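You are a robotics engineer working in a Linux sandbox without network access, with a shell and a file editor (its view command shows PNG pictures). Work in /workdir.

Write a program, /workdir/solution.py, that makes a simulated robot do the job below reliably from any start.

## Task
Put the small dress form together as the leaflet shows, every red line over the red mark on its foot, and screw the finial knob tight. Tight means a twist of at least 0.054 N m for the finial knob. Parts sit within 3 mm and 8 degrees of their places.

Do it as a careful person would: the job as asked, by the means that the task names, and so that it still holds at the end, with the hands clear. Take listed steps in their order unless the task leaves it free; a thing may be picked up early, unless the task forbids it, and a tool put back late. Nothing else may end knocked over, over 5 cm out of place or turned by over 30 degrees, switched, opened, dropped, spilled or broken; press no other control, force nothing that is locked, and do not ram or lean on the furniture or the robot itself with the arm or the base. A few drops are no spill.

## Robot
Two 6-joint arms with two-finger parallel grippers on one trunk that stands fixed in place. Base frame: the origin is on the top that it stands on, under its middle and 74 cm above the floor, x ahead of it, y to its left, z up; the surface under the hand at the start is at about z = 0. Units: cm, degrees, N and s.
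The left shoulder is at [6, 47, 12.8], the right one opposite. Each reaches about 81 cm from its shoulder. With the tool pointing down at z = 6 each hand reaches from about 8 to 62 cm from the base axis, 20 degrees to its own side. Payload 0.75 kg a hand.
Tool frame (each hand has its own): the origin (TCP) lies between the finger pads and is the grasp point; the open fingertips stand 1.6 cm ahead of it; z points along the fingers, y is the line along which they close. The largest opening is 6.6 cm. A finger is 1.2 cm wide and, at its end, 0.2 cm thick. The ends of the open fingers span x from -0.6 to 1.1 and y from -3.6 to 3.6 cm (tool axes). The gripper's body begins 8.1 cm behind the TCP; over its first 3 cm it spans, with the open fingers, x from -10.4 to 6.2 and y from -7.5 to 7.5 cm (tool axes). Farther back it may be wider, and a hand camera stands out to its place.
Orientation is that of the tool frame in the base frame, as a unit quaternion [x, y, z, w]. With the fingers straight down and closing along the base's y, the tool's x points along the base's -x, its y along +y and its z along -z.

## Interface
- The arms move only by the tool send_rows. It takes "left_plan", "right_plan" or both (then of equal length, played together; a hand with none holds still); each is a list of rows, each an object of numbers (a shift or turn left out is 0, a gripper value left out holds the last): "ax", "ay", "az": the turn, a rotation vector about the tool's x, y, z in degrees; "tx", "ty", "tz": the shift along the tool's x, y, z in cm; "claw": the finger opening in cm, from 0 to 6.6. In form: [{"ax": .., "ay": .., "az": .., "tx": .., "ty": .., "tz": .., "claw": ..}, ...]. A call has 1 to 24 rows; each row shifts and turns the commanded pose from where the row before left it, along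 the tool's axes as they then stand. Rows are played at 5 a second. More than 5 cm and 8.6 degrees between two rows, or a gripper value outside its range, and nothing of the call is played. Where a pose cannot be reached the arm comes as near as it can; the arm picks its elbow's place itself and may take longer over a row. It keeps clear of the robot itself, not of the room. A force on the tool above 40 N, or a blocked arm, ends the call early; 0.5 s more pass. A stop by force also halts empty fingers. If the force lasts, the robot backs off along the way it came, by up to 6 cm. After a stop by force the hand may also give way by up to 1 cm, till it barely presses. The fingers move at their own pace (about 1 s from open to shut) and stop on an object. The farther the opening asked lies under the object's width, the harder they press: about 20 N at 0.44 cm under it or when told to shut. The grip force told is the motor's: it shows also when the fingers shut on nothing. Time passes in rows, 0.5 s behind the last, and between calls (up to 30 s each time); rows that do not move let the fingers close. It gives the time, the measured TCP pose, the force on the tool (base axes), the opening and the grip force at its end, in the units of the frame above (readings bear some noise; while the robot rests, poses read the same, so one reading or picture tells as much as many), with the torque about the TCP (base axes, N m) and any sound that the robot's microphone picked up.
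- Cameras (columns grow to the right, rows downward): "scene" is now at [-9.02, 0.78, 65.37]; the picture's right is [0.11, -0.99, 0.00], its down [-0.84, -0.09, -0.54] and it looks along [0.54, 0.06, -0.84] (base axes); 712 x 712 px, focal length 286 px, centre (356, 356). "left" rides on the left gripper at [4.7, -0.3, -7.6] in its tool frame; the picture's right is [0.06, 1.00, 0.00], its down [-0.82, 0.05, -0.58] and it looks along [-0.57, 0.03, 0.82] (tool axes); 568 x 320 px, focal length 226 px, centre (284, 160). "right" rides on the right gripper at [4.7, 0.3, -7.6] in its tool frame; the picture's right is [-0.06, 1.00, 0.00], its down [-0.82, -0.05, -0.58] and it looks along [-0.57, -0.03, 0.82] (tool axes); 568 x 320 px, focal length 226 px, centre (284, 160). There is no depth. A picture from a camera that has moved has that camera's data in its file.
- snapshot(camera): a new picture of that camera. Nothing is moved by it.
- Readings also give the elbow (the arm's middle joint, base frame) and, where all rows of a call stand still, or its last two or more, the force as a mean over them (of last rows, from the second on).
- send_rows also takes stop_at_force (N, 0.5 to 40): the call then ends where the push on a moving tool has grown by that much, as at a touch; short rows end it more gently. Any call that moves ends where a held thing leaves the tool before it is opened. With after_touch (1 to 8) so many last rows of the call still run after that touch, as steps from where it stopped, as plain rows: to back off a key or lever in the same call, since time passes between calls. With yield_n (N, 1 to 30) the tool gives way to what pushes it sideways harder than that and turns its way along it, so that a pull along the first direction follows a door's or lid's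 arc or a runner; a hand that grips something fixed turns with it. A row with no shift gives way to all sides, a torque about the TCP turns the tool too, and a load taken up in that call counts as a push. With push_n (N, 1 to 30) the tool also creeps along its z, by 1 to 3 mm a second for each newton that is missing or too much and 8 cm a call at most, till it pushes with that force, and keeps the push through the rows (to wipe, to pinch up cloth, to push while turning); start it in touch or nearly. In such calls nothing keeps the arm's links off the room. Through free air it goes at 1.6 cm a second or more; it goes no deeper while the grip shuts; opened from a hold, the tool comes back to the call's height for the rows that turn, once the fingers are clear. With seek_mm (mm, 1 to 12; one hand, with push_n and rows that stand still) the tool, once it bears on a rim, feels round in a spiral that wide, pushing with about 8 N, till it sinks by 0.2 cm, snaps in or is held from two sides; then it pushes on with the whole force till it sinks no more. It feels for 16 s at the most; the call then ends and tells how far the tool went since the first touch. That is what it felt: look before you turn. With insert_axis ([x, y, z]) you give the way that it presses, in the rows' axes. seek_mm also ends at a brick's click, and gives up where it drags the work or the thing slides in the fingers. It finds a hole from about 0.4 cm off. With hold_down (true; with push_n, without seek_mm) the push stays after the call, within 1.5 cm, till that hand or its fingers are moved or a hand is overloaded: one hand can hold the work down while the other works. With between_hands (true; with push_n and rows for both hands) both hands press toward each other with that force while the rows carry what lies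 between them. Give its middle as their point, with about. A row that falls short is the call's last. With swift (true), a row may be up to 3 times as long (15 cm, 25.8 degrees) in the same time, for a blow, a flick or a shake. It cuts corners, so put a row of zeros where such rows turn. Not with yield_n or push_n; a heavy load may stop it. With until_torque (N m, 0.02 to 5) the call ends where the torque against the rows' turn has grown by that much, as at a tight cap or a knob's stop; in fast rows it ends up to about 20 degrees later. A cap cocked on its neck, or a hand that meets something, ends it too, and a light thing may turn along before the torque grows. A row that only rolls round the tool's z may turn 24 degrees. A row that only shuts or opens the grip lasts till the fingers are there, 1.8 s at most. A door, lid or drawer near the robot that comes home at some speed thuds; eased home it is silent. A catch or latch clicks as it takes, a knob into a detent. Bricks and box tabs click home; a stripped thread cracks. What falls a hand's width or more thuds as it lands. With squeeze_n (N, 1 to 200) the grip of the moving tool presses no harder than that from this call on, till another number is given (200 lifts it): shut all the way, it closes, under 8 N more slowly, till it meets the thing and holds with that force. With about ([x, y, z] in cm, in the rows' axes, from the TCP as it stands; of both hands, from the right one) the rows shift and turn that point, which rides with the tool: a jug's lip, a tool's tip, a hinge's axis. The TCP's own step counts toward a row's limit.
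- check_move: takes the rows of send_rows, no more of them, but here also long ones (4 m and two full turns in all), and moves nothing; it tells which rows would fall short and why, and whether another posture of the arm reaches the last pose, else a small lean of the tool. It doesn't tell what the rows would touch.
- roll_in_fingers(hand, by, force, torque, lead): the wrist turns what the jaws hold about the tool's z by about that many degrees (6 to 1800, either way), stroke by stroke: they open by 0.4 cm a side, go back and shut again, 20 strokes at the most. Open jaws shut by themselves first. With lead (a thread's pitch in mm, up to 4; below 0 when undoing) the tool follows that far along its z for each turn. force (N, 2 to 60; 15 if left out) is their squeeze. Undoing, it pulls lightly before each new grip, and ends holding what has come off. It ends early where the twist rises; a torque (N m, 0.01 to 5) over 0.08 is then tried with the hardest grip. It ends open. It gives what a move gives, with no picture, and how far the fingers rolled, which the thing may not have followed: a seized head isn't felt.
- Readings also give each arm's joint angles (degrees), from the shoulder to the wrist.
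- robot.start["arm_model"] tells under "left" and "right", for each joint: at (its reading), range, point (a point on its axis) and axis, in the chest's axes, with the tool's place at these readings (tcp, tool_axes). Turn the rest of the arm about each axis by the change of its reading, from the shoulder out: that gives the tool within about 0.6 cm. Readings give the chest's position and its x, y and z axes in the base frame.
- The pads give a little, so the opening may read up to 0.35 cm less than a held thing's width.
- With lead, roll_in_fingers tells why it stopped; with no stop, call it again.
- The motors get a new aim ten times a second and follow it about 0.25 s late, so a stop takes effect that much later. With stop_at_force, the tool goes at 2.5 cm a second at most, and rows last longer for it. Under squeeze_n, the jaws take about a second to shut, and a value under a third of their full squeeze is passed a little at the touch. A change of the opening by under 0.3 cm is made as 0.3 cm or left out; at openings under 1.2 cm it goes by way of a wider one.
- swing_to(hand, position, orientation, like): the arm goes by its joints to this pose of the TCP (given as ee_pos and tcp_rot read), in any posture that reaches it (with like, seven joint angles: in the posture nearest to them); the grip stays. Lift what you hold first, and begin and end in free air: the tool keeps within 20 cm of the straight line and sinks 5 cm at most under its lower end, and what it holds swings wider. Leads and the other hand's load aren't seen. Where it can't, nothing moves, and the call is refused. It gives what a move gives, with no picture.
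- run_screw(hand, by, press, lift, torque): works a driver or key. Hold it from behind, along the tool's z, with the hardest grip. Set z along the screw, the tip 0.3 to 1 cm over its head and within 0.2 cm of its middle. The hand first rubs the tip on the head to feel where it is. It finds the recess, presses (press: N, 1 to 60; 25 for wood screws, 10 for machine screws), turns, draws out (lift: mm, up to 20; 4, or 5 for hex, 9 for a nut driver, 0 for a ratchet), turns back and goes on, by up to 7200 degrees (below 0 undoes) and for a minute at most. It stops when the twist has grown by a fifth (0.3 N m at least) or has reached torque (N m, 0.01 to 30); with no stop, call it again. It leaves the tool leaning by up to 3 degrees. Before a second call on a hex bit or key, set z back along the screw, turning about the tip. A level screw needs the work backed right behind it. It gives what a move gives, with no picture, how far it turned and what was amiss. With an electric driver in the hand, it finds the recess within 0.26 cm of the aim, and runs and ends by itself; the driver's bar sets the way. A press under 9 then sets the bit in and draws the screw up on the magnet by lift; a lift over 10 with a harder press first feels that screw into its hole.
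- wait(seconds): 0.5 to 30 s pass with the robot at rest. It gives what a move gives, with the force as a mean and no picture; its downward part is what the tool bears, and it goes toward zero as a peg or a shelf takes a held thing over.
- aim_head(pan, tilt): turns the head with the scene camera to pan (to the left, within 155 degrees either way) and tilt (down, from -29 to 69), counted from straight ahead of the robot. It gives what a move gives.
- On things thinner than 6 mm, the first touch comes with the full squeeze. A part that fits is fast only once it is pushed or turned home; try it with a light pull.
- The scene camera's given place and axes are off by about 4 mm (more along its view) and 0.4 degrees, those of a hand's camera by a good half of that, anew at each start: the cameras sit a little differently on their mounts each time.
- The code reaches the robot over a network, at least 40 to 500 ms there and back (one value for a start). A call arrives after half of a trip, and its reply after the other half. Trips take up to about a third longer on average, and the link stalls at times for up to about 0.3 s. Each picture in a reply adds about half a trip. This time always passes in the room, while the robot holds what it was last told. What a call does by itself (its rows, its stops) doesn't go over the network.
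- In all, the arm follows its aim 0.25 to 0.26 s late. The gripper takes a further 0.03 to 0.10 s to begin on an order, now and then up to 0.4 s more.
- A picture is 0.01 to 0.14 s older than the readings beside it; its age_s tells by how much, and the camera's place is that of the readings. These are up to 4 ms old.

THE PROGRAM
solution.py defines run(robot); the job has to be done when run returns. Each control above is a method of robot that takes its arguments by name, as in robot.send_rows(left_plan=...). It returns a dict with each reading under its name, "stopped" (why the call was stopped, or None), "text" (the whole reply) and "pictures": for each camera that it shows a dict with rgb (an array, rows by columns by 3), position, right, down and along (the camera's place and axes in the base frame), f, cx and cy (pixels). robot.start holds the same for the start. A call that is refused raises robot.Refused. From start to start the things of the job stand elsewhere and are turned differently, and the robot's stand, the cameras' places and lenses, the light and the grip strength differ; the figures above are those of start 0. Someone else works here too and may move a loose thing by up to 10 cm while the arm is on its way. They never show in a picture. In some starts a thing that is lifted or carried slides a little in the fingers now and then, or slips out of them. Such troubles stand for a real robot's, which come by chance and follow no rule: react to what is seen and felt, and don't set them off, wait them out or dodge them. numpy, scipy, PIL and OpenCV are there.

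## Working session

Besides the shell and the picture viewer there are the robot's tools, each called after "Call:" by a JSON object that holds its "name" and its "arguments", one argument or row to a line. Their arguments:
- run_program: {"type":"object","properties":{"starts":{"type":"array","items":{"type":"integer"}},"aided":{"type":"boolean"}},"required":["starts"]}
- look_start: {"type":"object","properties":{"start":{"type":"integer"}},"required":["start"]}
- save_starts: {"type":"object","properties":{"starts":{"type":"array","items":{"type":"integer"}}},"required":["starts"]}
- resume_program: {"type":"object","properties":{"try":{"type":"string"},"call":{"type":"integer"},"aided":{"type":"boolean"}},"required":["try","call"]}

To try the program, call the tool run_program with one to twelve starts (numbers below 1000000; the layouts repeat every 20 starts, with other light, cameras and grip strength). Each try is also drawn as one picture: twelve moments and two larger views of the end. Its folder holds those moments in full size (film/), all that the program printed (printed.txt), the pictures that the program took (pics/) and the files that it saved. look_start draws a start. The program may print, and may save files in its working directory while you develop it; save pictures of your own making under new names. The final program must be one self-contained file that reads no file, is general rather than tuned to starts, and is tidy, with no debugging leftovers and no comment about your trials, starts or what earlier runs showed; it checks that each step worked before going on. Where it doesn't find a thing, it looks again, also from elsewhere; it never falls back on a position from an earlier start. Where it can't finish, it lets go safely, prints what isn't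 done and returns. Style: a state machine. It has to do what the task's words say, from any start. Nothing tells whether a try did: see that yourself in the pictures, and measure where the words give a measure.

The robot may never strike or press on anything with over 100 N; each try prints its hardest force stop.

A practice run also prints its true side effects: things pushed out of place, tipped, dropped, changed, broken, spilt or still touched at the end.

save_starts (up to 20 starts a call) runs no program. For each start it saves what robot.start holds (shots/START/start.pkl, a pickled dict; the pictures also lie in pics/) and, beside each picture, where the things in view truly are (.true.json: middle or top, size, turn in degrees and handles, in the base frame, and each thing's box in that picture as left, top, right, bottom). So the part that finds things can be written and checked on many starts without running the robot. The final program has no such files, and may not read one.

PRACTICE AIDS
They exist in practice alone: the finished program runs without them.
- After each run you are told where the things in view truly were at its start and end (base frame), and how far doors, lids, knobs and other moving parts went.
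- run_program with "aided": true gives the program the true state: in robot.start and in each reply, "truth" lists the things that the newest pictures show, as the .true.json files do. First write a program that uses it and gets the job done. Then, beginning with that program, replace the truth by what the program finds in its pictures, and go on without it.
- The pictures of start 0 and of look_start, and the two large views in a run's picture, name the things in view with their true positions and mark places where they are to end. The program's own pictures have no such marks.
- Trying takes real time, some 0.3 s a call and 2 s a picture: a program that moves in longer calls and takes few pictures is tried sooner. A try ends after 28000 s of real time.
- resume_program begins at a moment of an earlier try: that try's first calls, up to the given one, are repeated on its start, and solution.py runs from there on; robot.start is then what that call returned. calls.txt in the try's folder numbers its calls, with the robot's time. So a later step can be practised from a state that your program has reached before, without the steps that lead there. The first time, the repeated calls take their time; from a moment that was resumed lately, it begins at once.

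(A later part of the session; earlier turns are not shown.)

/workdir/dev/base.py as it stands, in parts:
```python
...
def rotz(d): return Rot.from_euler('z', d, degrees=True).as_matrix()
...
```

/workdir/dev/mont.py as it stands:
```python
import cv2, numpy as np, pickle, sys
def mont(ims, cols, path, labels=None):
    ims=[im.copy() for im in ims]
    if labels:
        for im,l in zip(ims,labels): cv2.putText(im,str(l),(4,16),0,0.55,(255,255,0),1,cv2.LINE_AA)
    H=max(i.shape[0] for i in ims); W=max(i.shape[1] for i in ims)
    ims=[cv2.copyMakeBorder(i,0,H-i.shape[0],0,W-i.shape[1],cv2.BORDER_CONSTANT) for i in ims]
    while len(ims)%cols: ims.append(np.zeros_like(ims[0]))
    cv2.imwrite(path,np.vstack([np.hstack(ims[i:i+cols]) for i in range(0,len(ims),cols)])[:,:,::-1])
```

View /workdir/pics/hem.png

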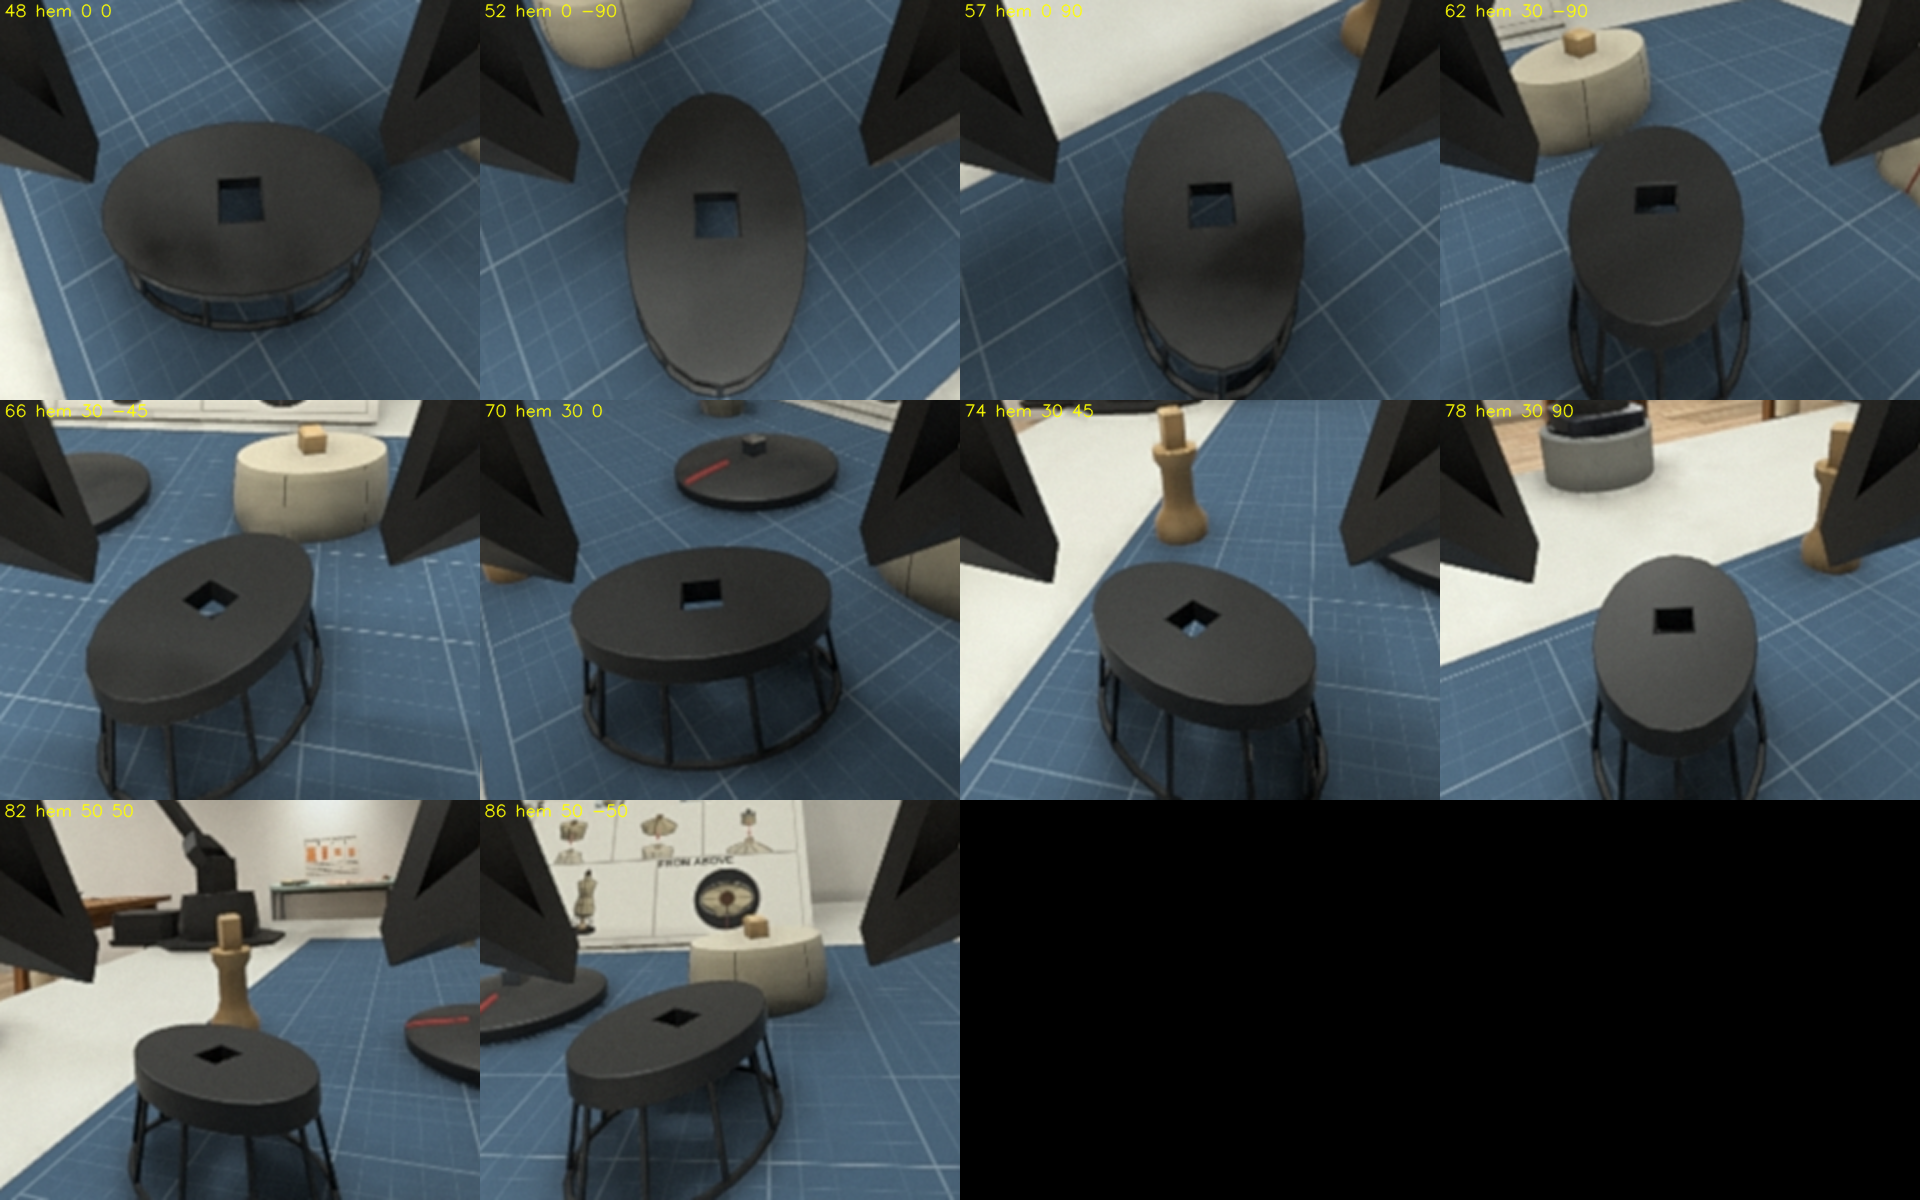

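View /workdir/pics/turned.png

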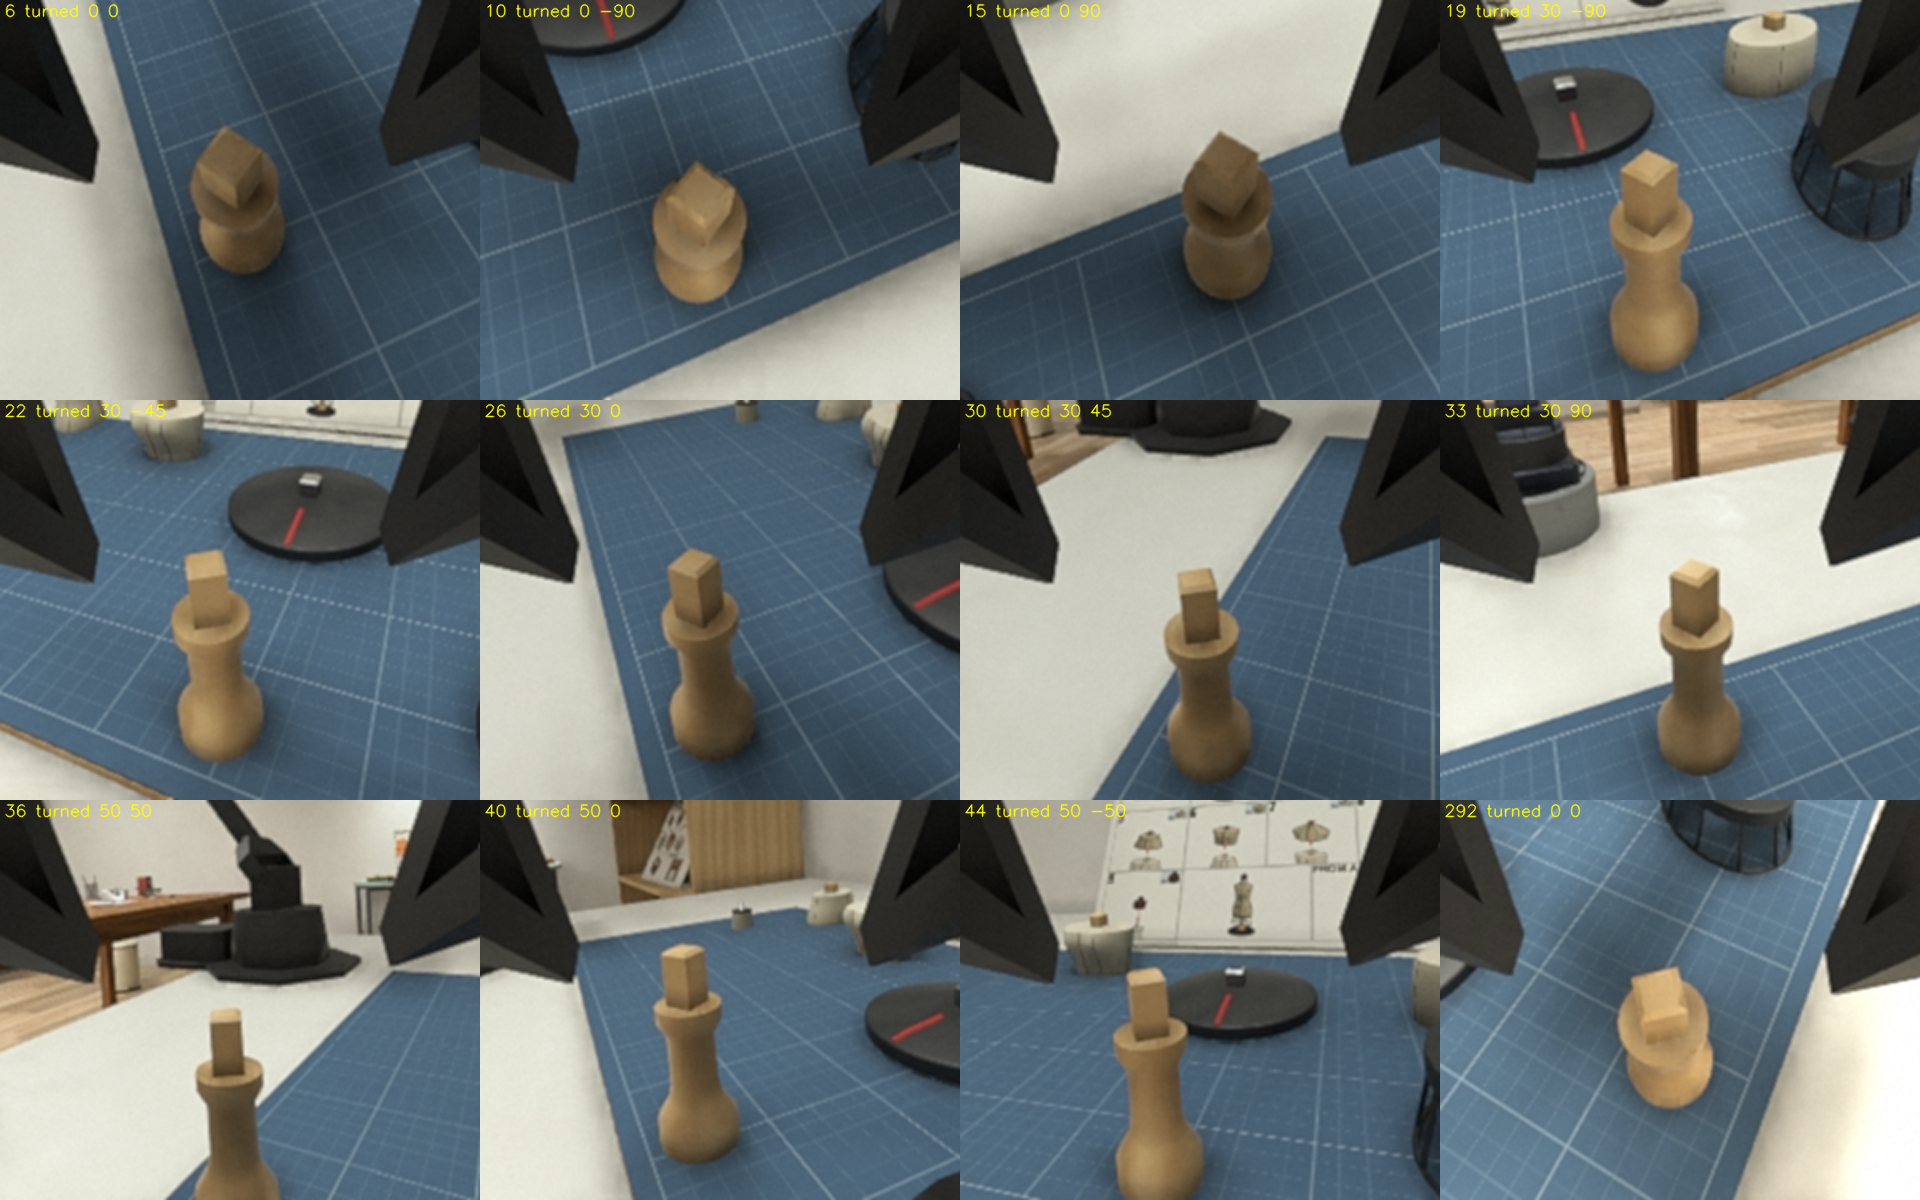

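View /workdir/pics/hip.png

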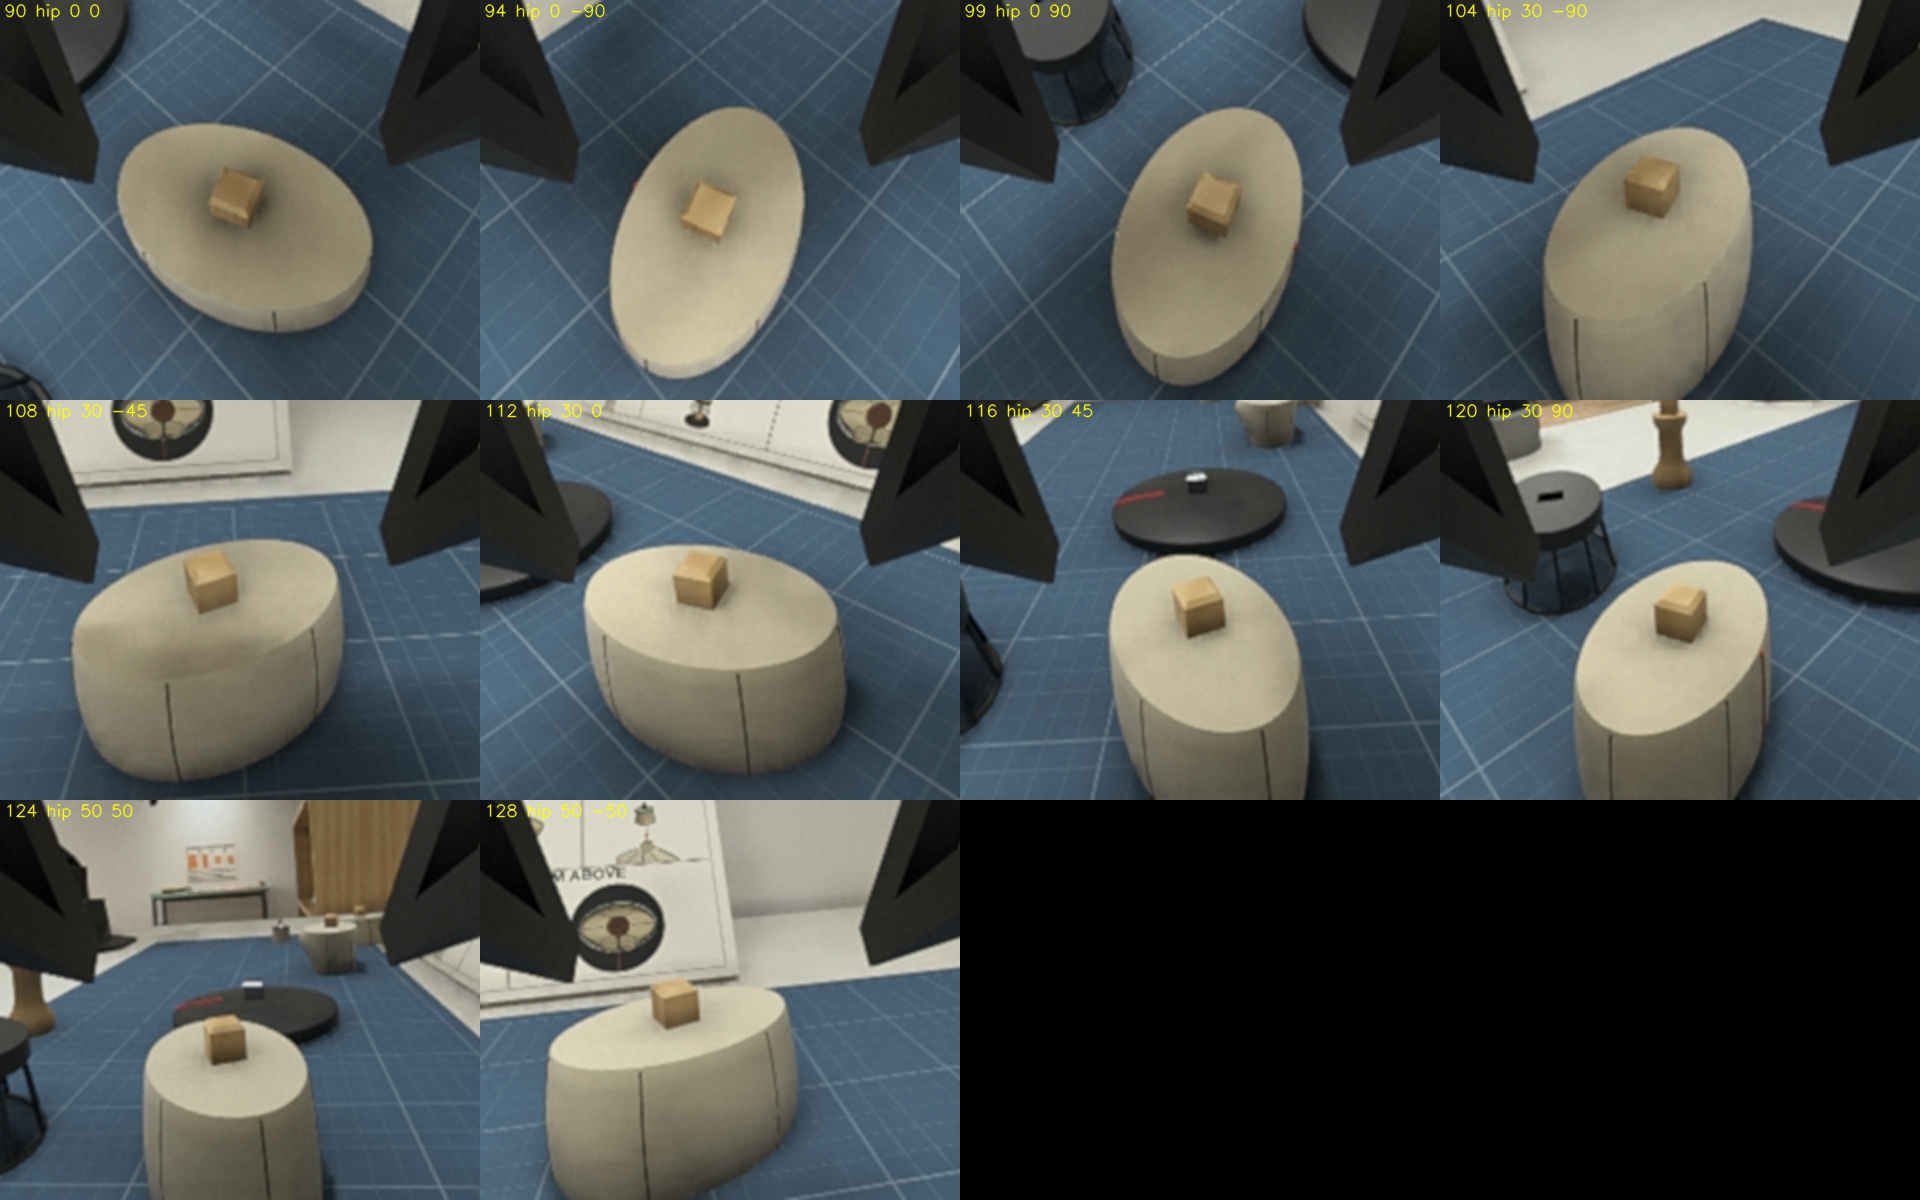

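View /workdir/pics/bust.png

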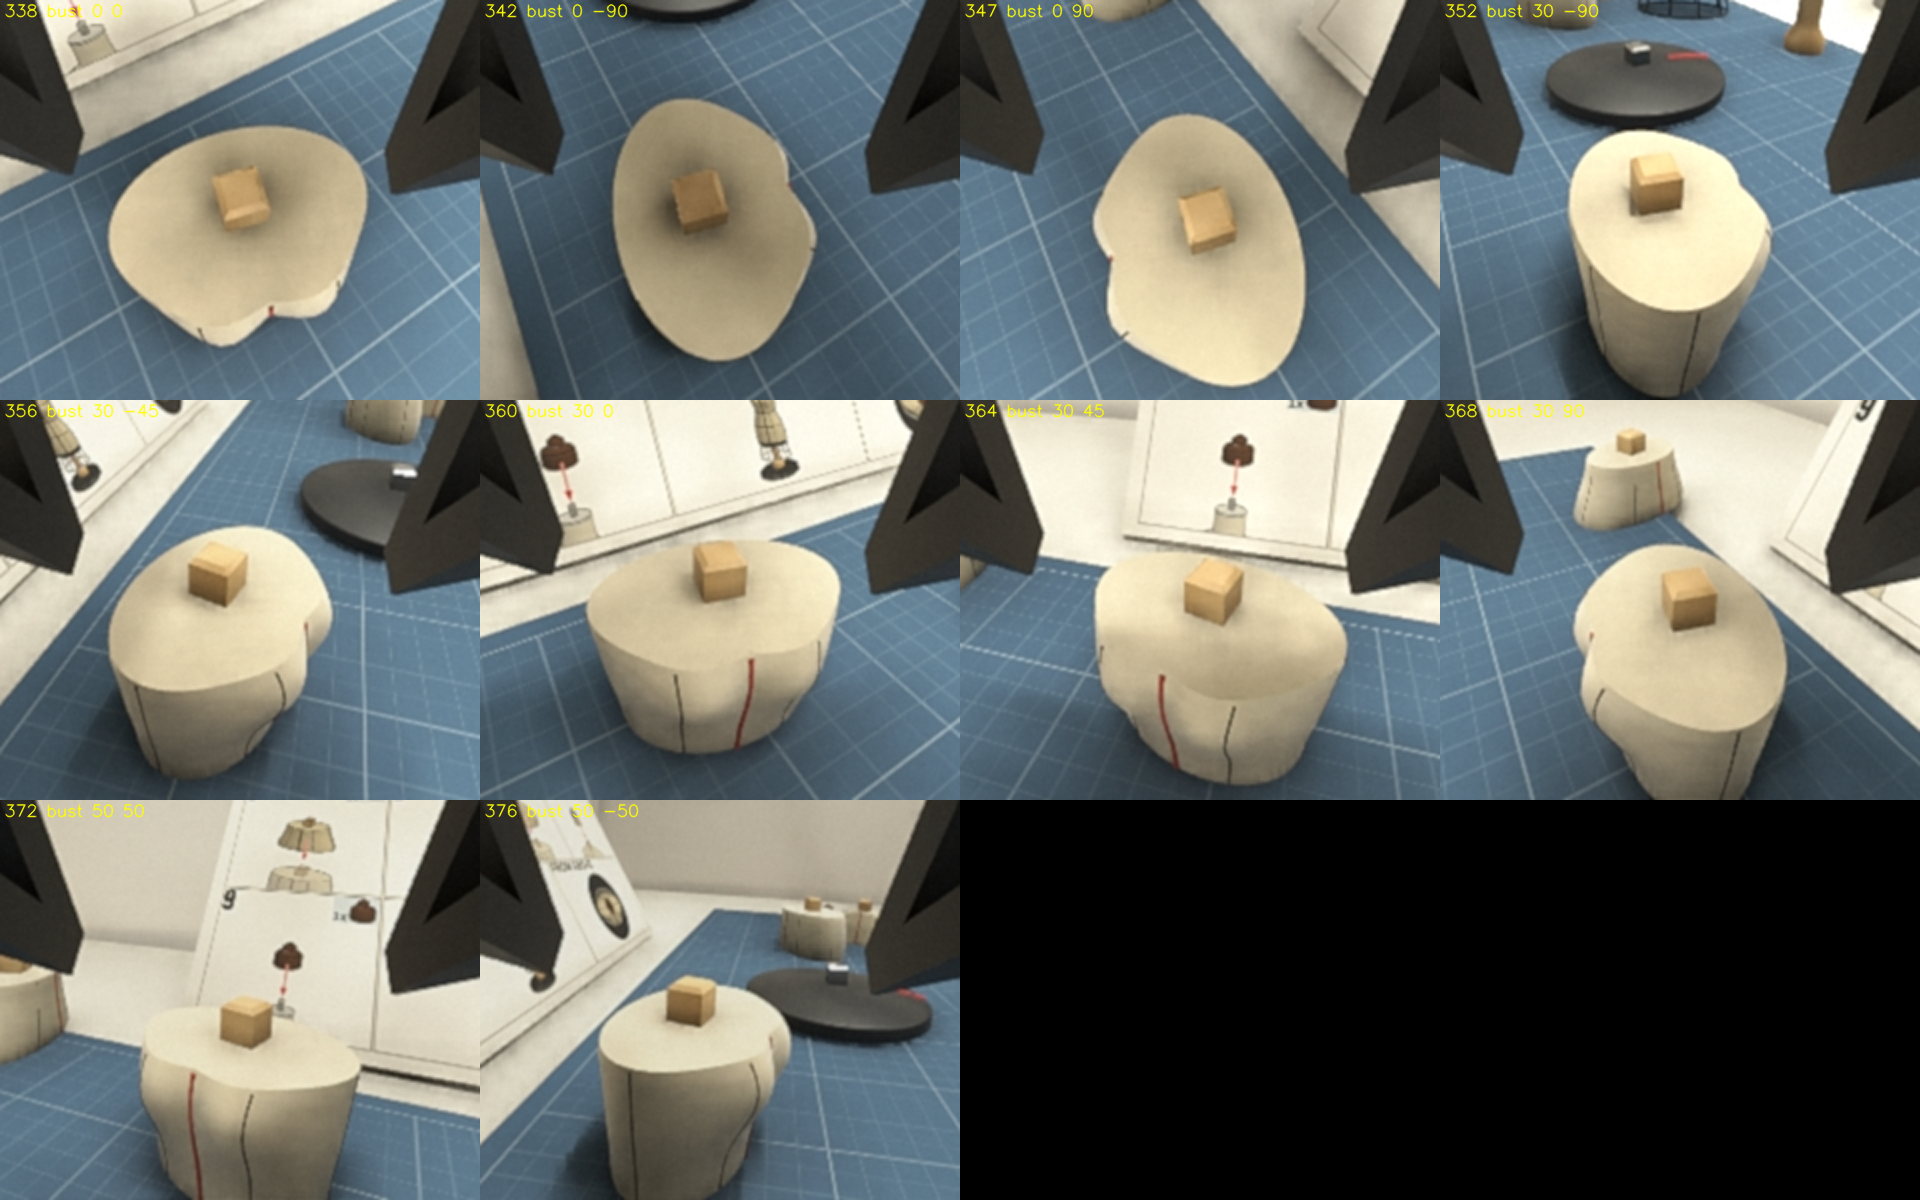

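View /workdir/pics/neck.png

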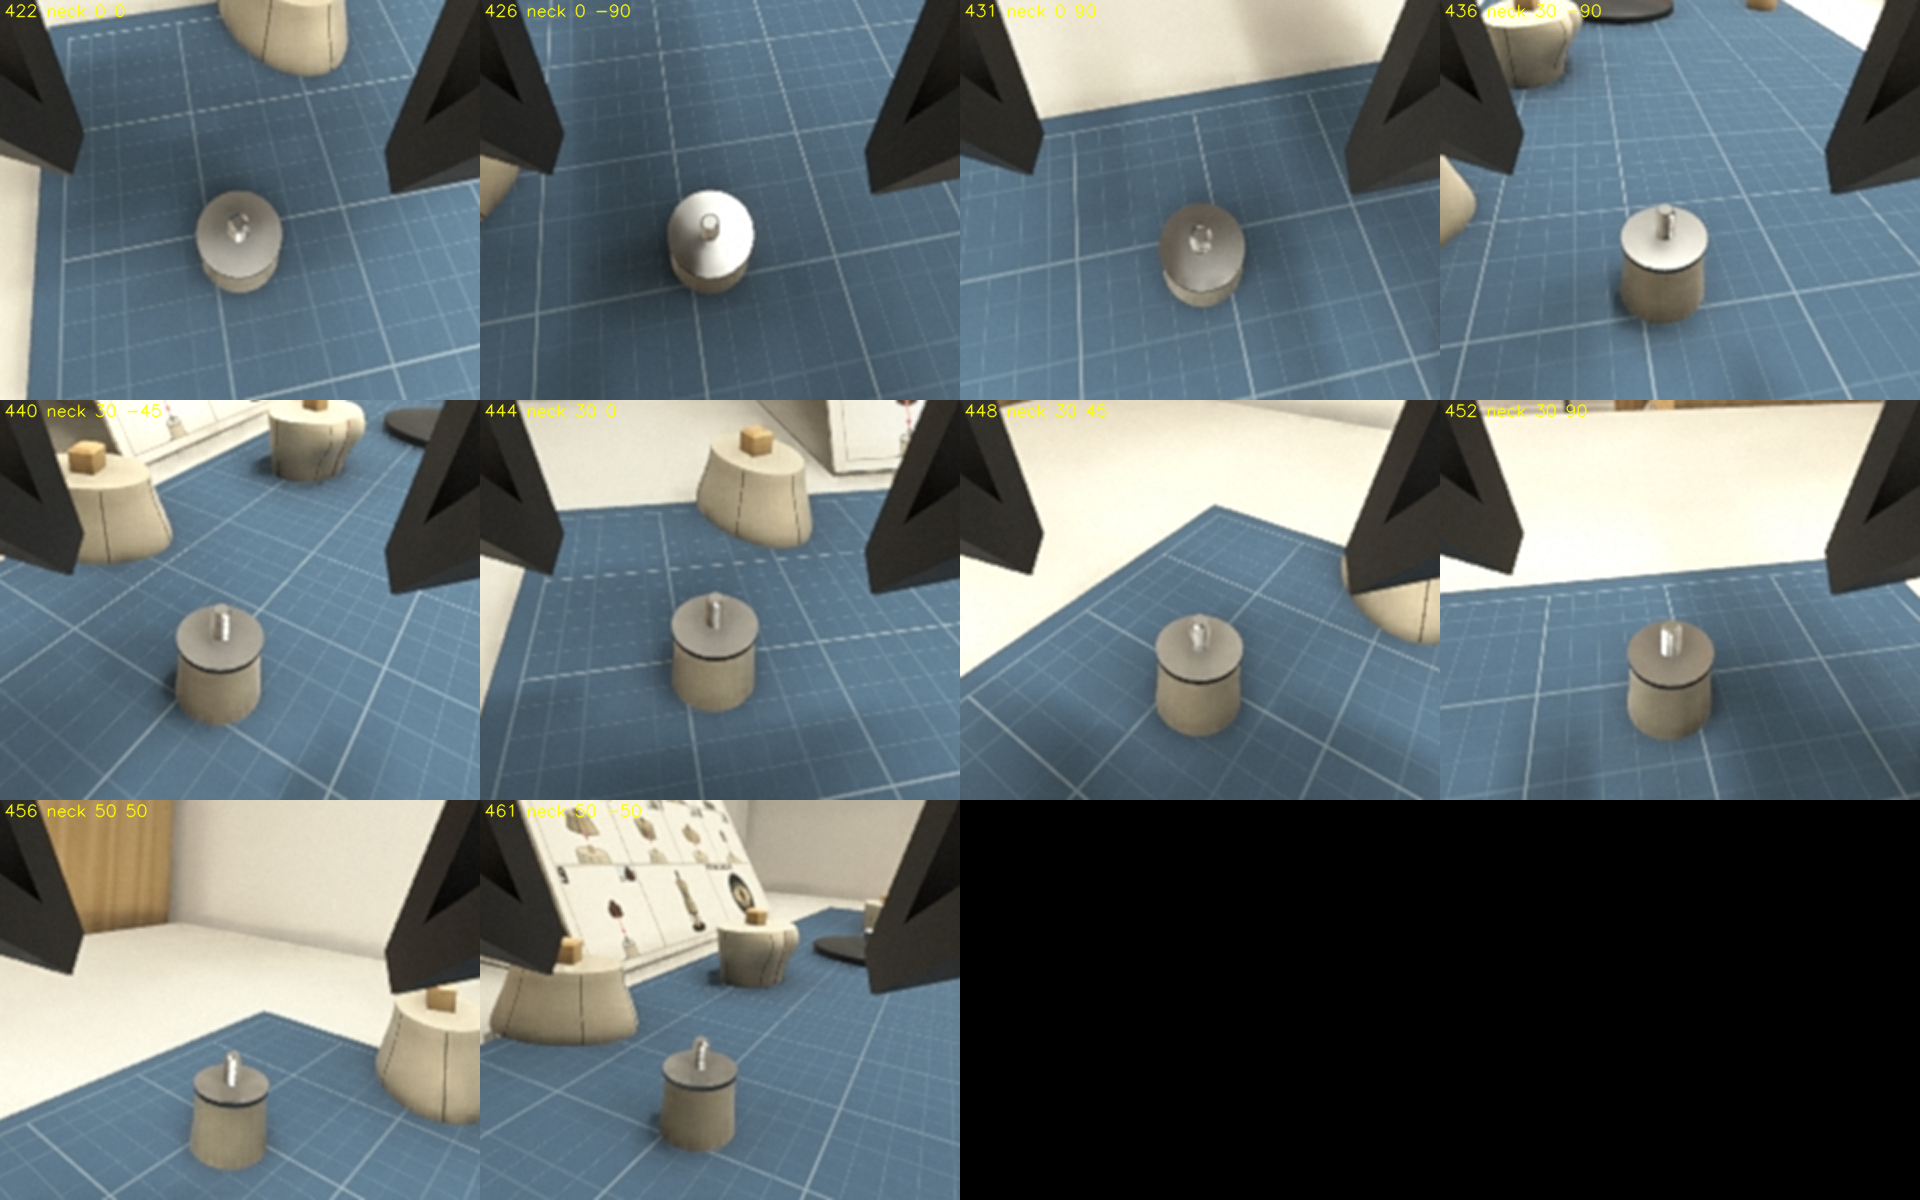

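View /workdir/pics/shoulder.png

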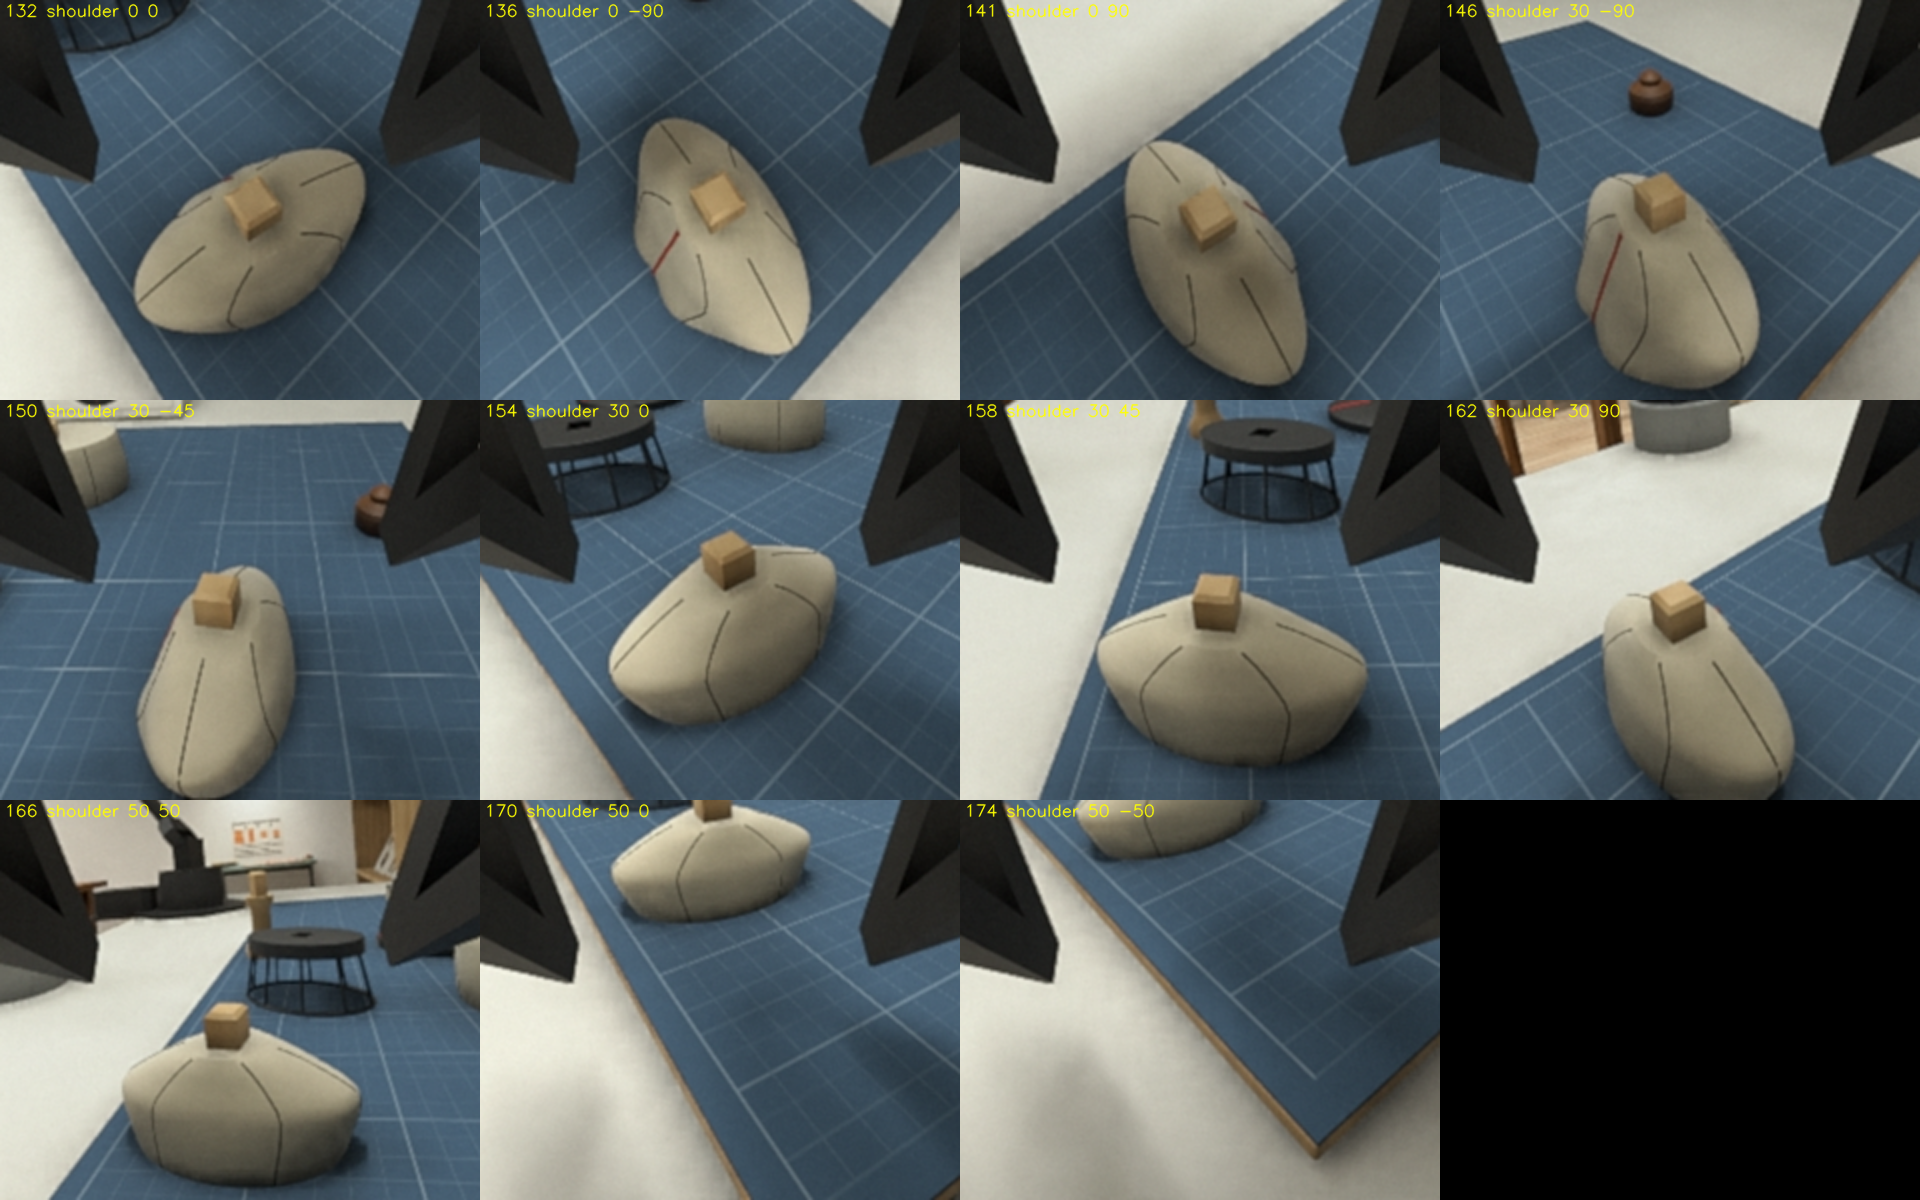

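View /workdir/runs/004_start0/film.png

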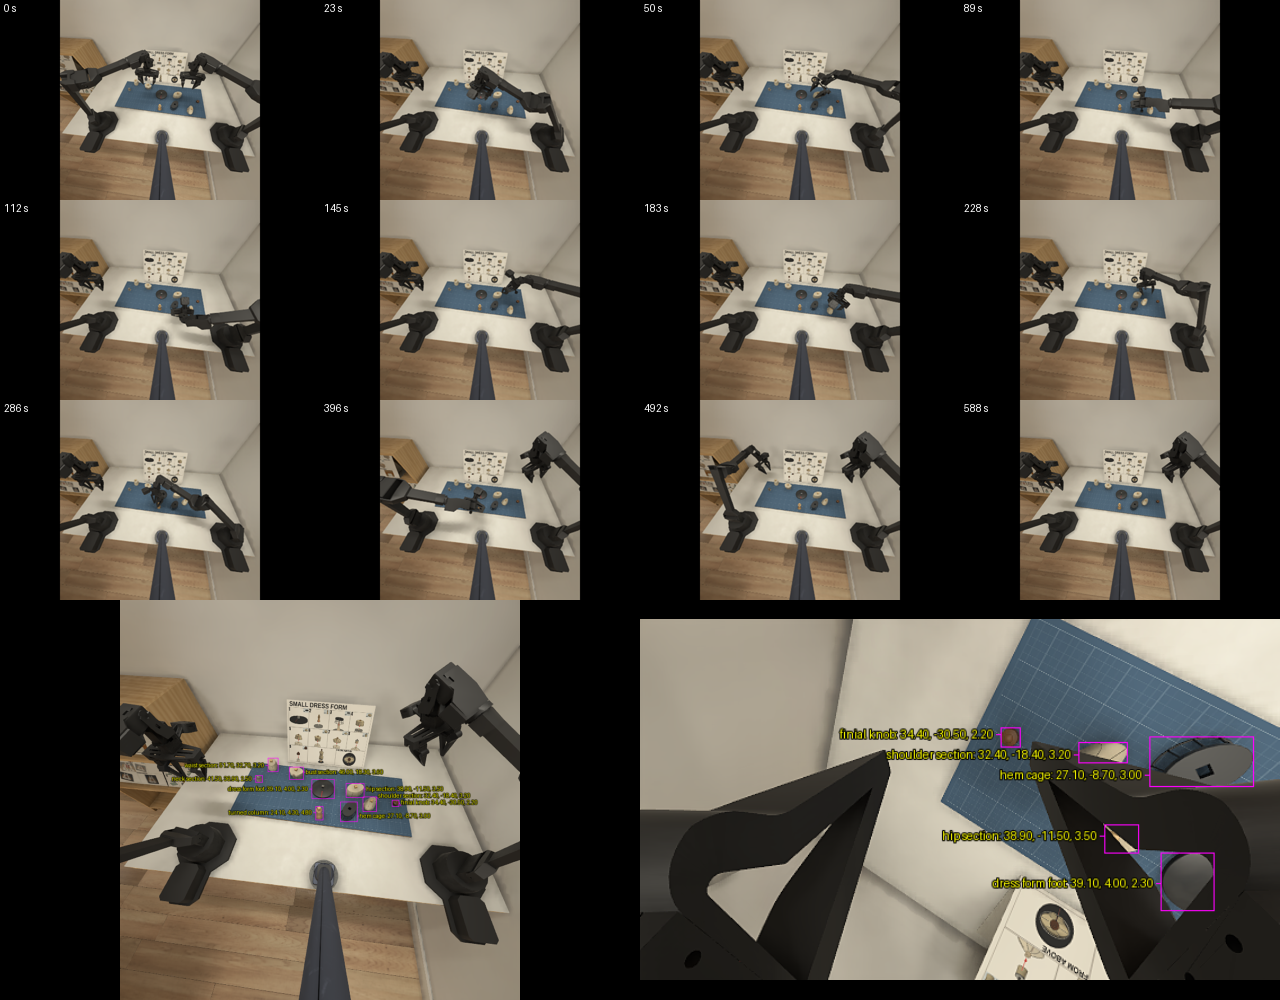

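```bash
cd /workdir; cat > dev/util.py <<'EOF'
import sys; sys.path.insert(0,'/workdir/dev')
import cv2, numpy as np, pickle, json
from scipy.spatial.transform import Rotation as Rot
from mont import mont
np.set_printoptions(precision=2, suppress=True, linewidth=200)
exec(open('/workdir/dev/base.py').read()); exec(open('/workdir/dev/kin.py').read())
def shots(run):
    st,log=pickle.load(open(f'/workdir/runs/{run}/log.pkl','rb'))
    last=st; out=[]
    for i,l in enumerate(log):
        if 'left_ee_pos' in l[3]: last=l[3]
        if l[0]=='snapshot':
            c,p=list(l[3]['pictures'].items())[0]
            out.append(dict(i=i,tag=l[1],cam=c,pic=p,read=last,truth=l[3].get('truth'),cmd=l[4]))
    return st,out
def camR(p):
    R=np.array([p['right'],p['down'],p['along']]).T
    return Rot.from_matrix(R).as_matrix()
def proj(X,c,R,p):
    Y=(X-c)@R
    return Y[...,:2]/Y[...,2:]*p['f']+[p['cx']-0.5,p['cy']-0.5],Y[...,2]
EOF
cat > /tmp/a.py <<'EOF'
exec(open('/workdir/dev/util.py').read())
st,S=shots('004_start0')
B=[t for t in st['truth'] if 'board' in t['name']][0]
Rb=rotz(B['yaw']); cb=np.array([*B['centre'][:2],0.9])
def rect(p,u0,u1,v0,v1,s=20):
    U,V=np.meshgrid(np.arange(u0,u1,1/s),np.arange(v1,v0,-1/s))
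    X=np.stack([U,V,0*U],-1)@Rb.T+cb
    uv,z=proj(X,p['position'],camR(p),p); uv[z<0]=-1
    im=cv2.remap(p['rgb'],uv.astype(np.float32),None,cv2.INTER_CUBIC)
    for u in range(-40,41,5):
        for v in range(-15,16,5):
            cv2.circle(im,(int((u-u0)*s),int((v1-v)*s)),2,(255,0,0),-1)
    cv2.rectangle(im,(int((-40-u0)*s),int((v1-16)*s)),(int((40-u0)*s),int((v1+16)*s)),(0,255,0),1)
    return im
D={s['i']:s for s in S}
ims=[rect(D[i]['pic'],-43,43,-19,19,22) for i in (174,422,6)]
mont(ims[:2],1,'/workdir/pics/m.png')
EOF
python3 /tmp/a.py
```

```text
(no output)
```

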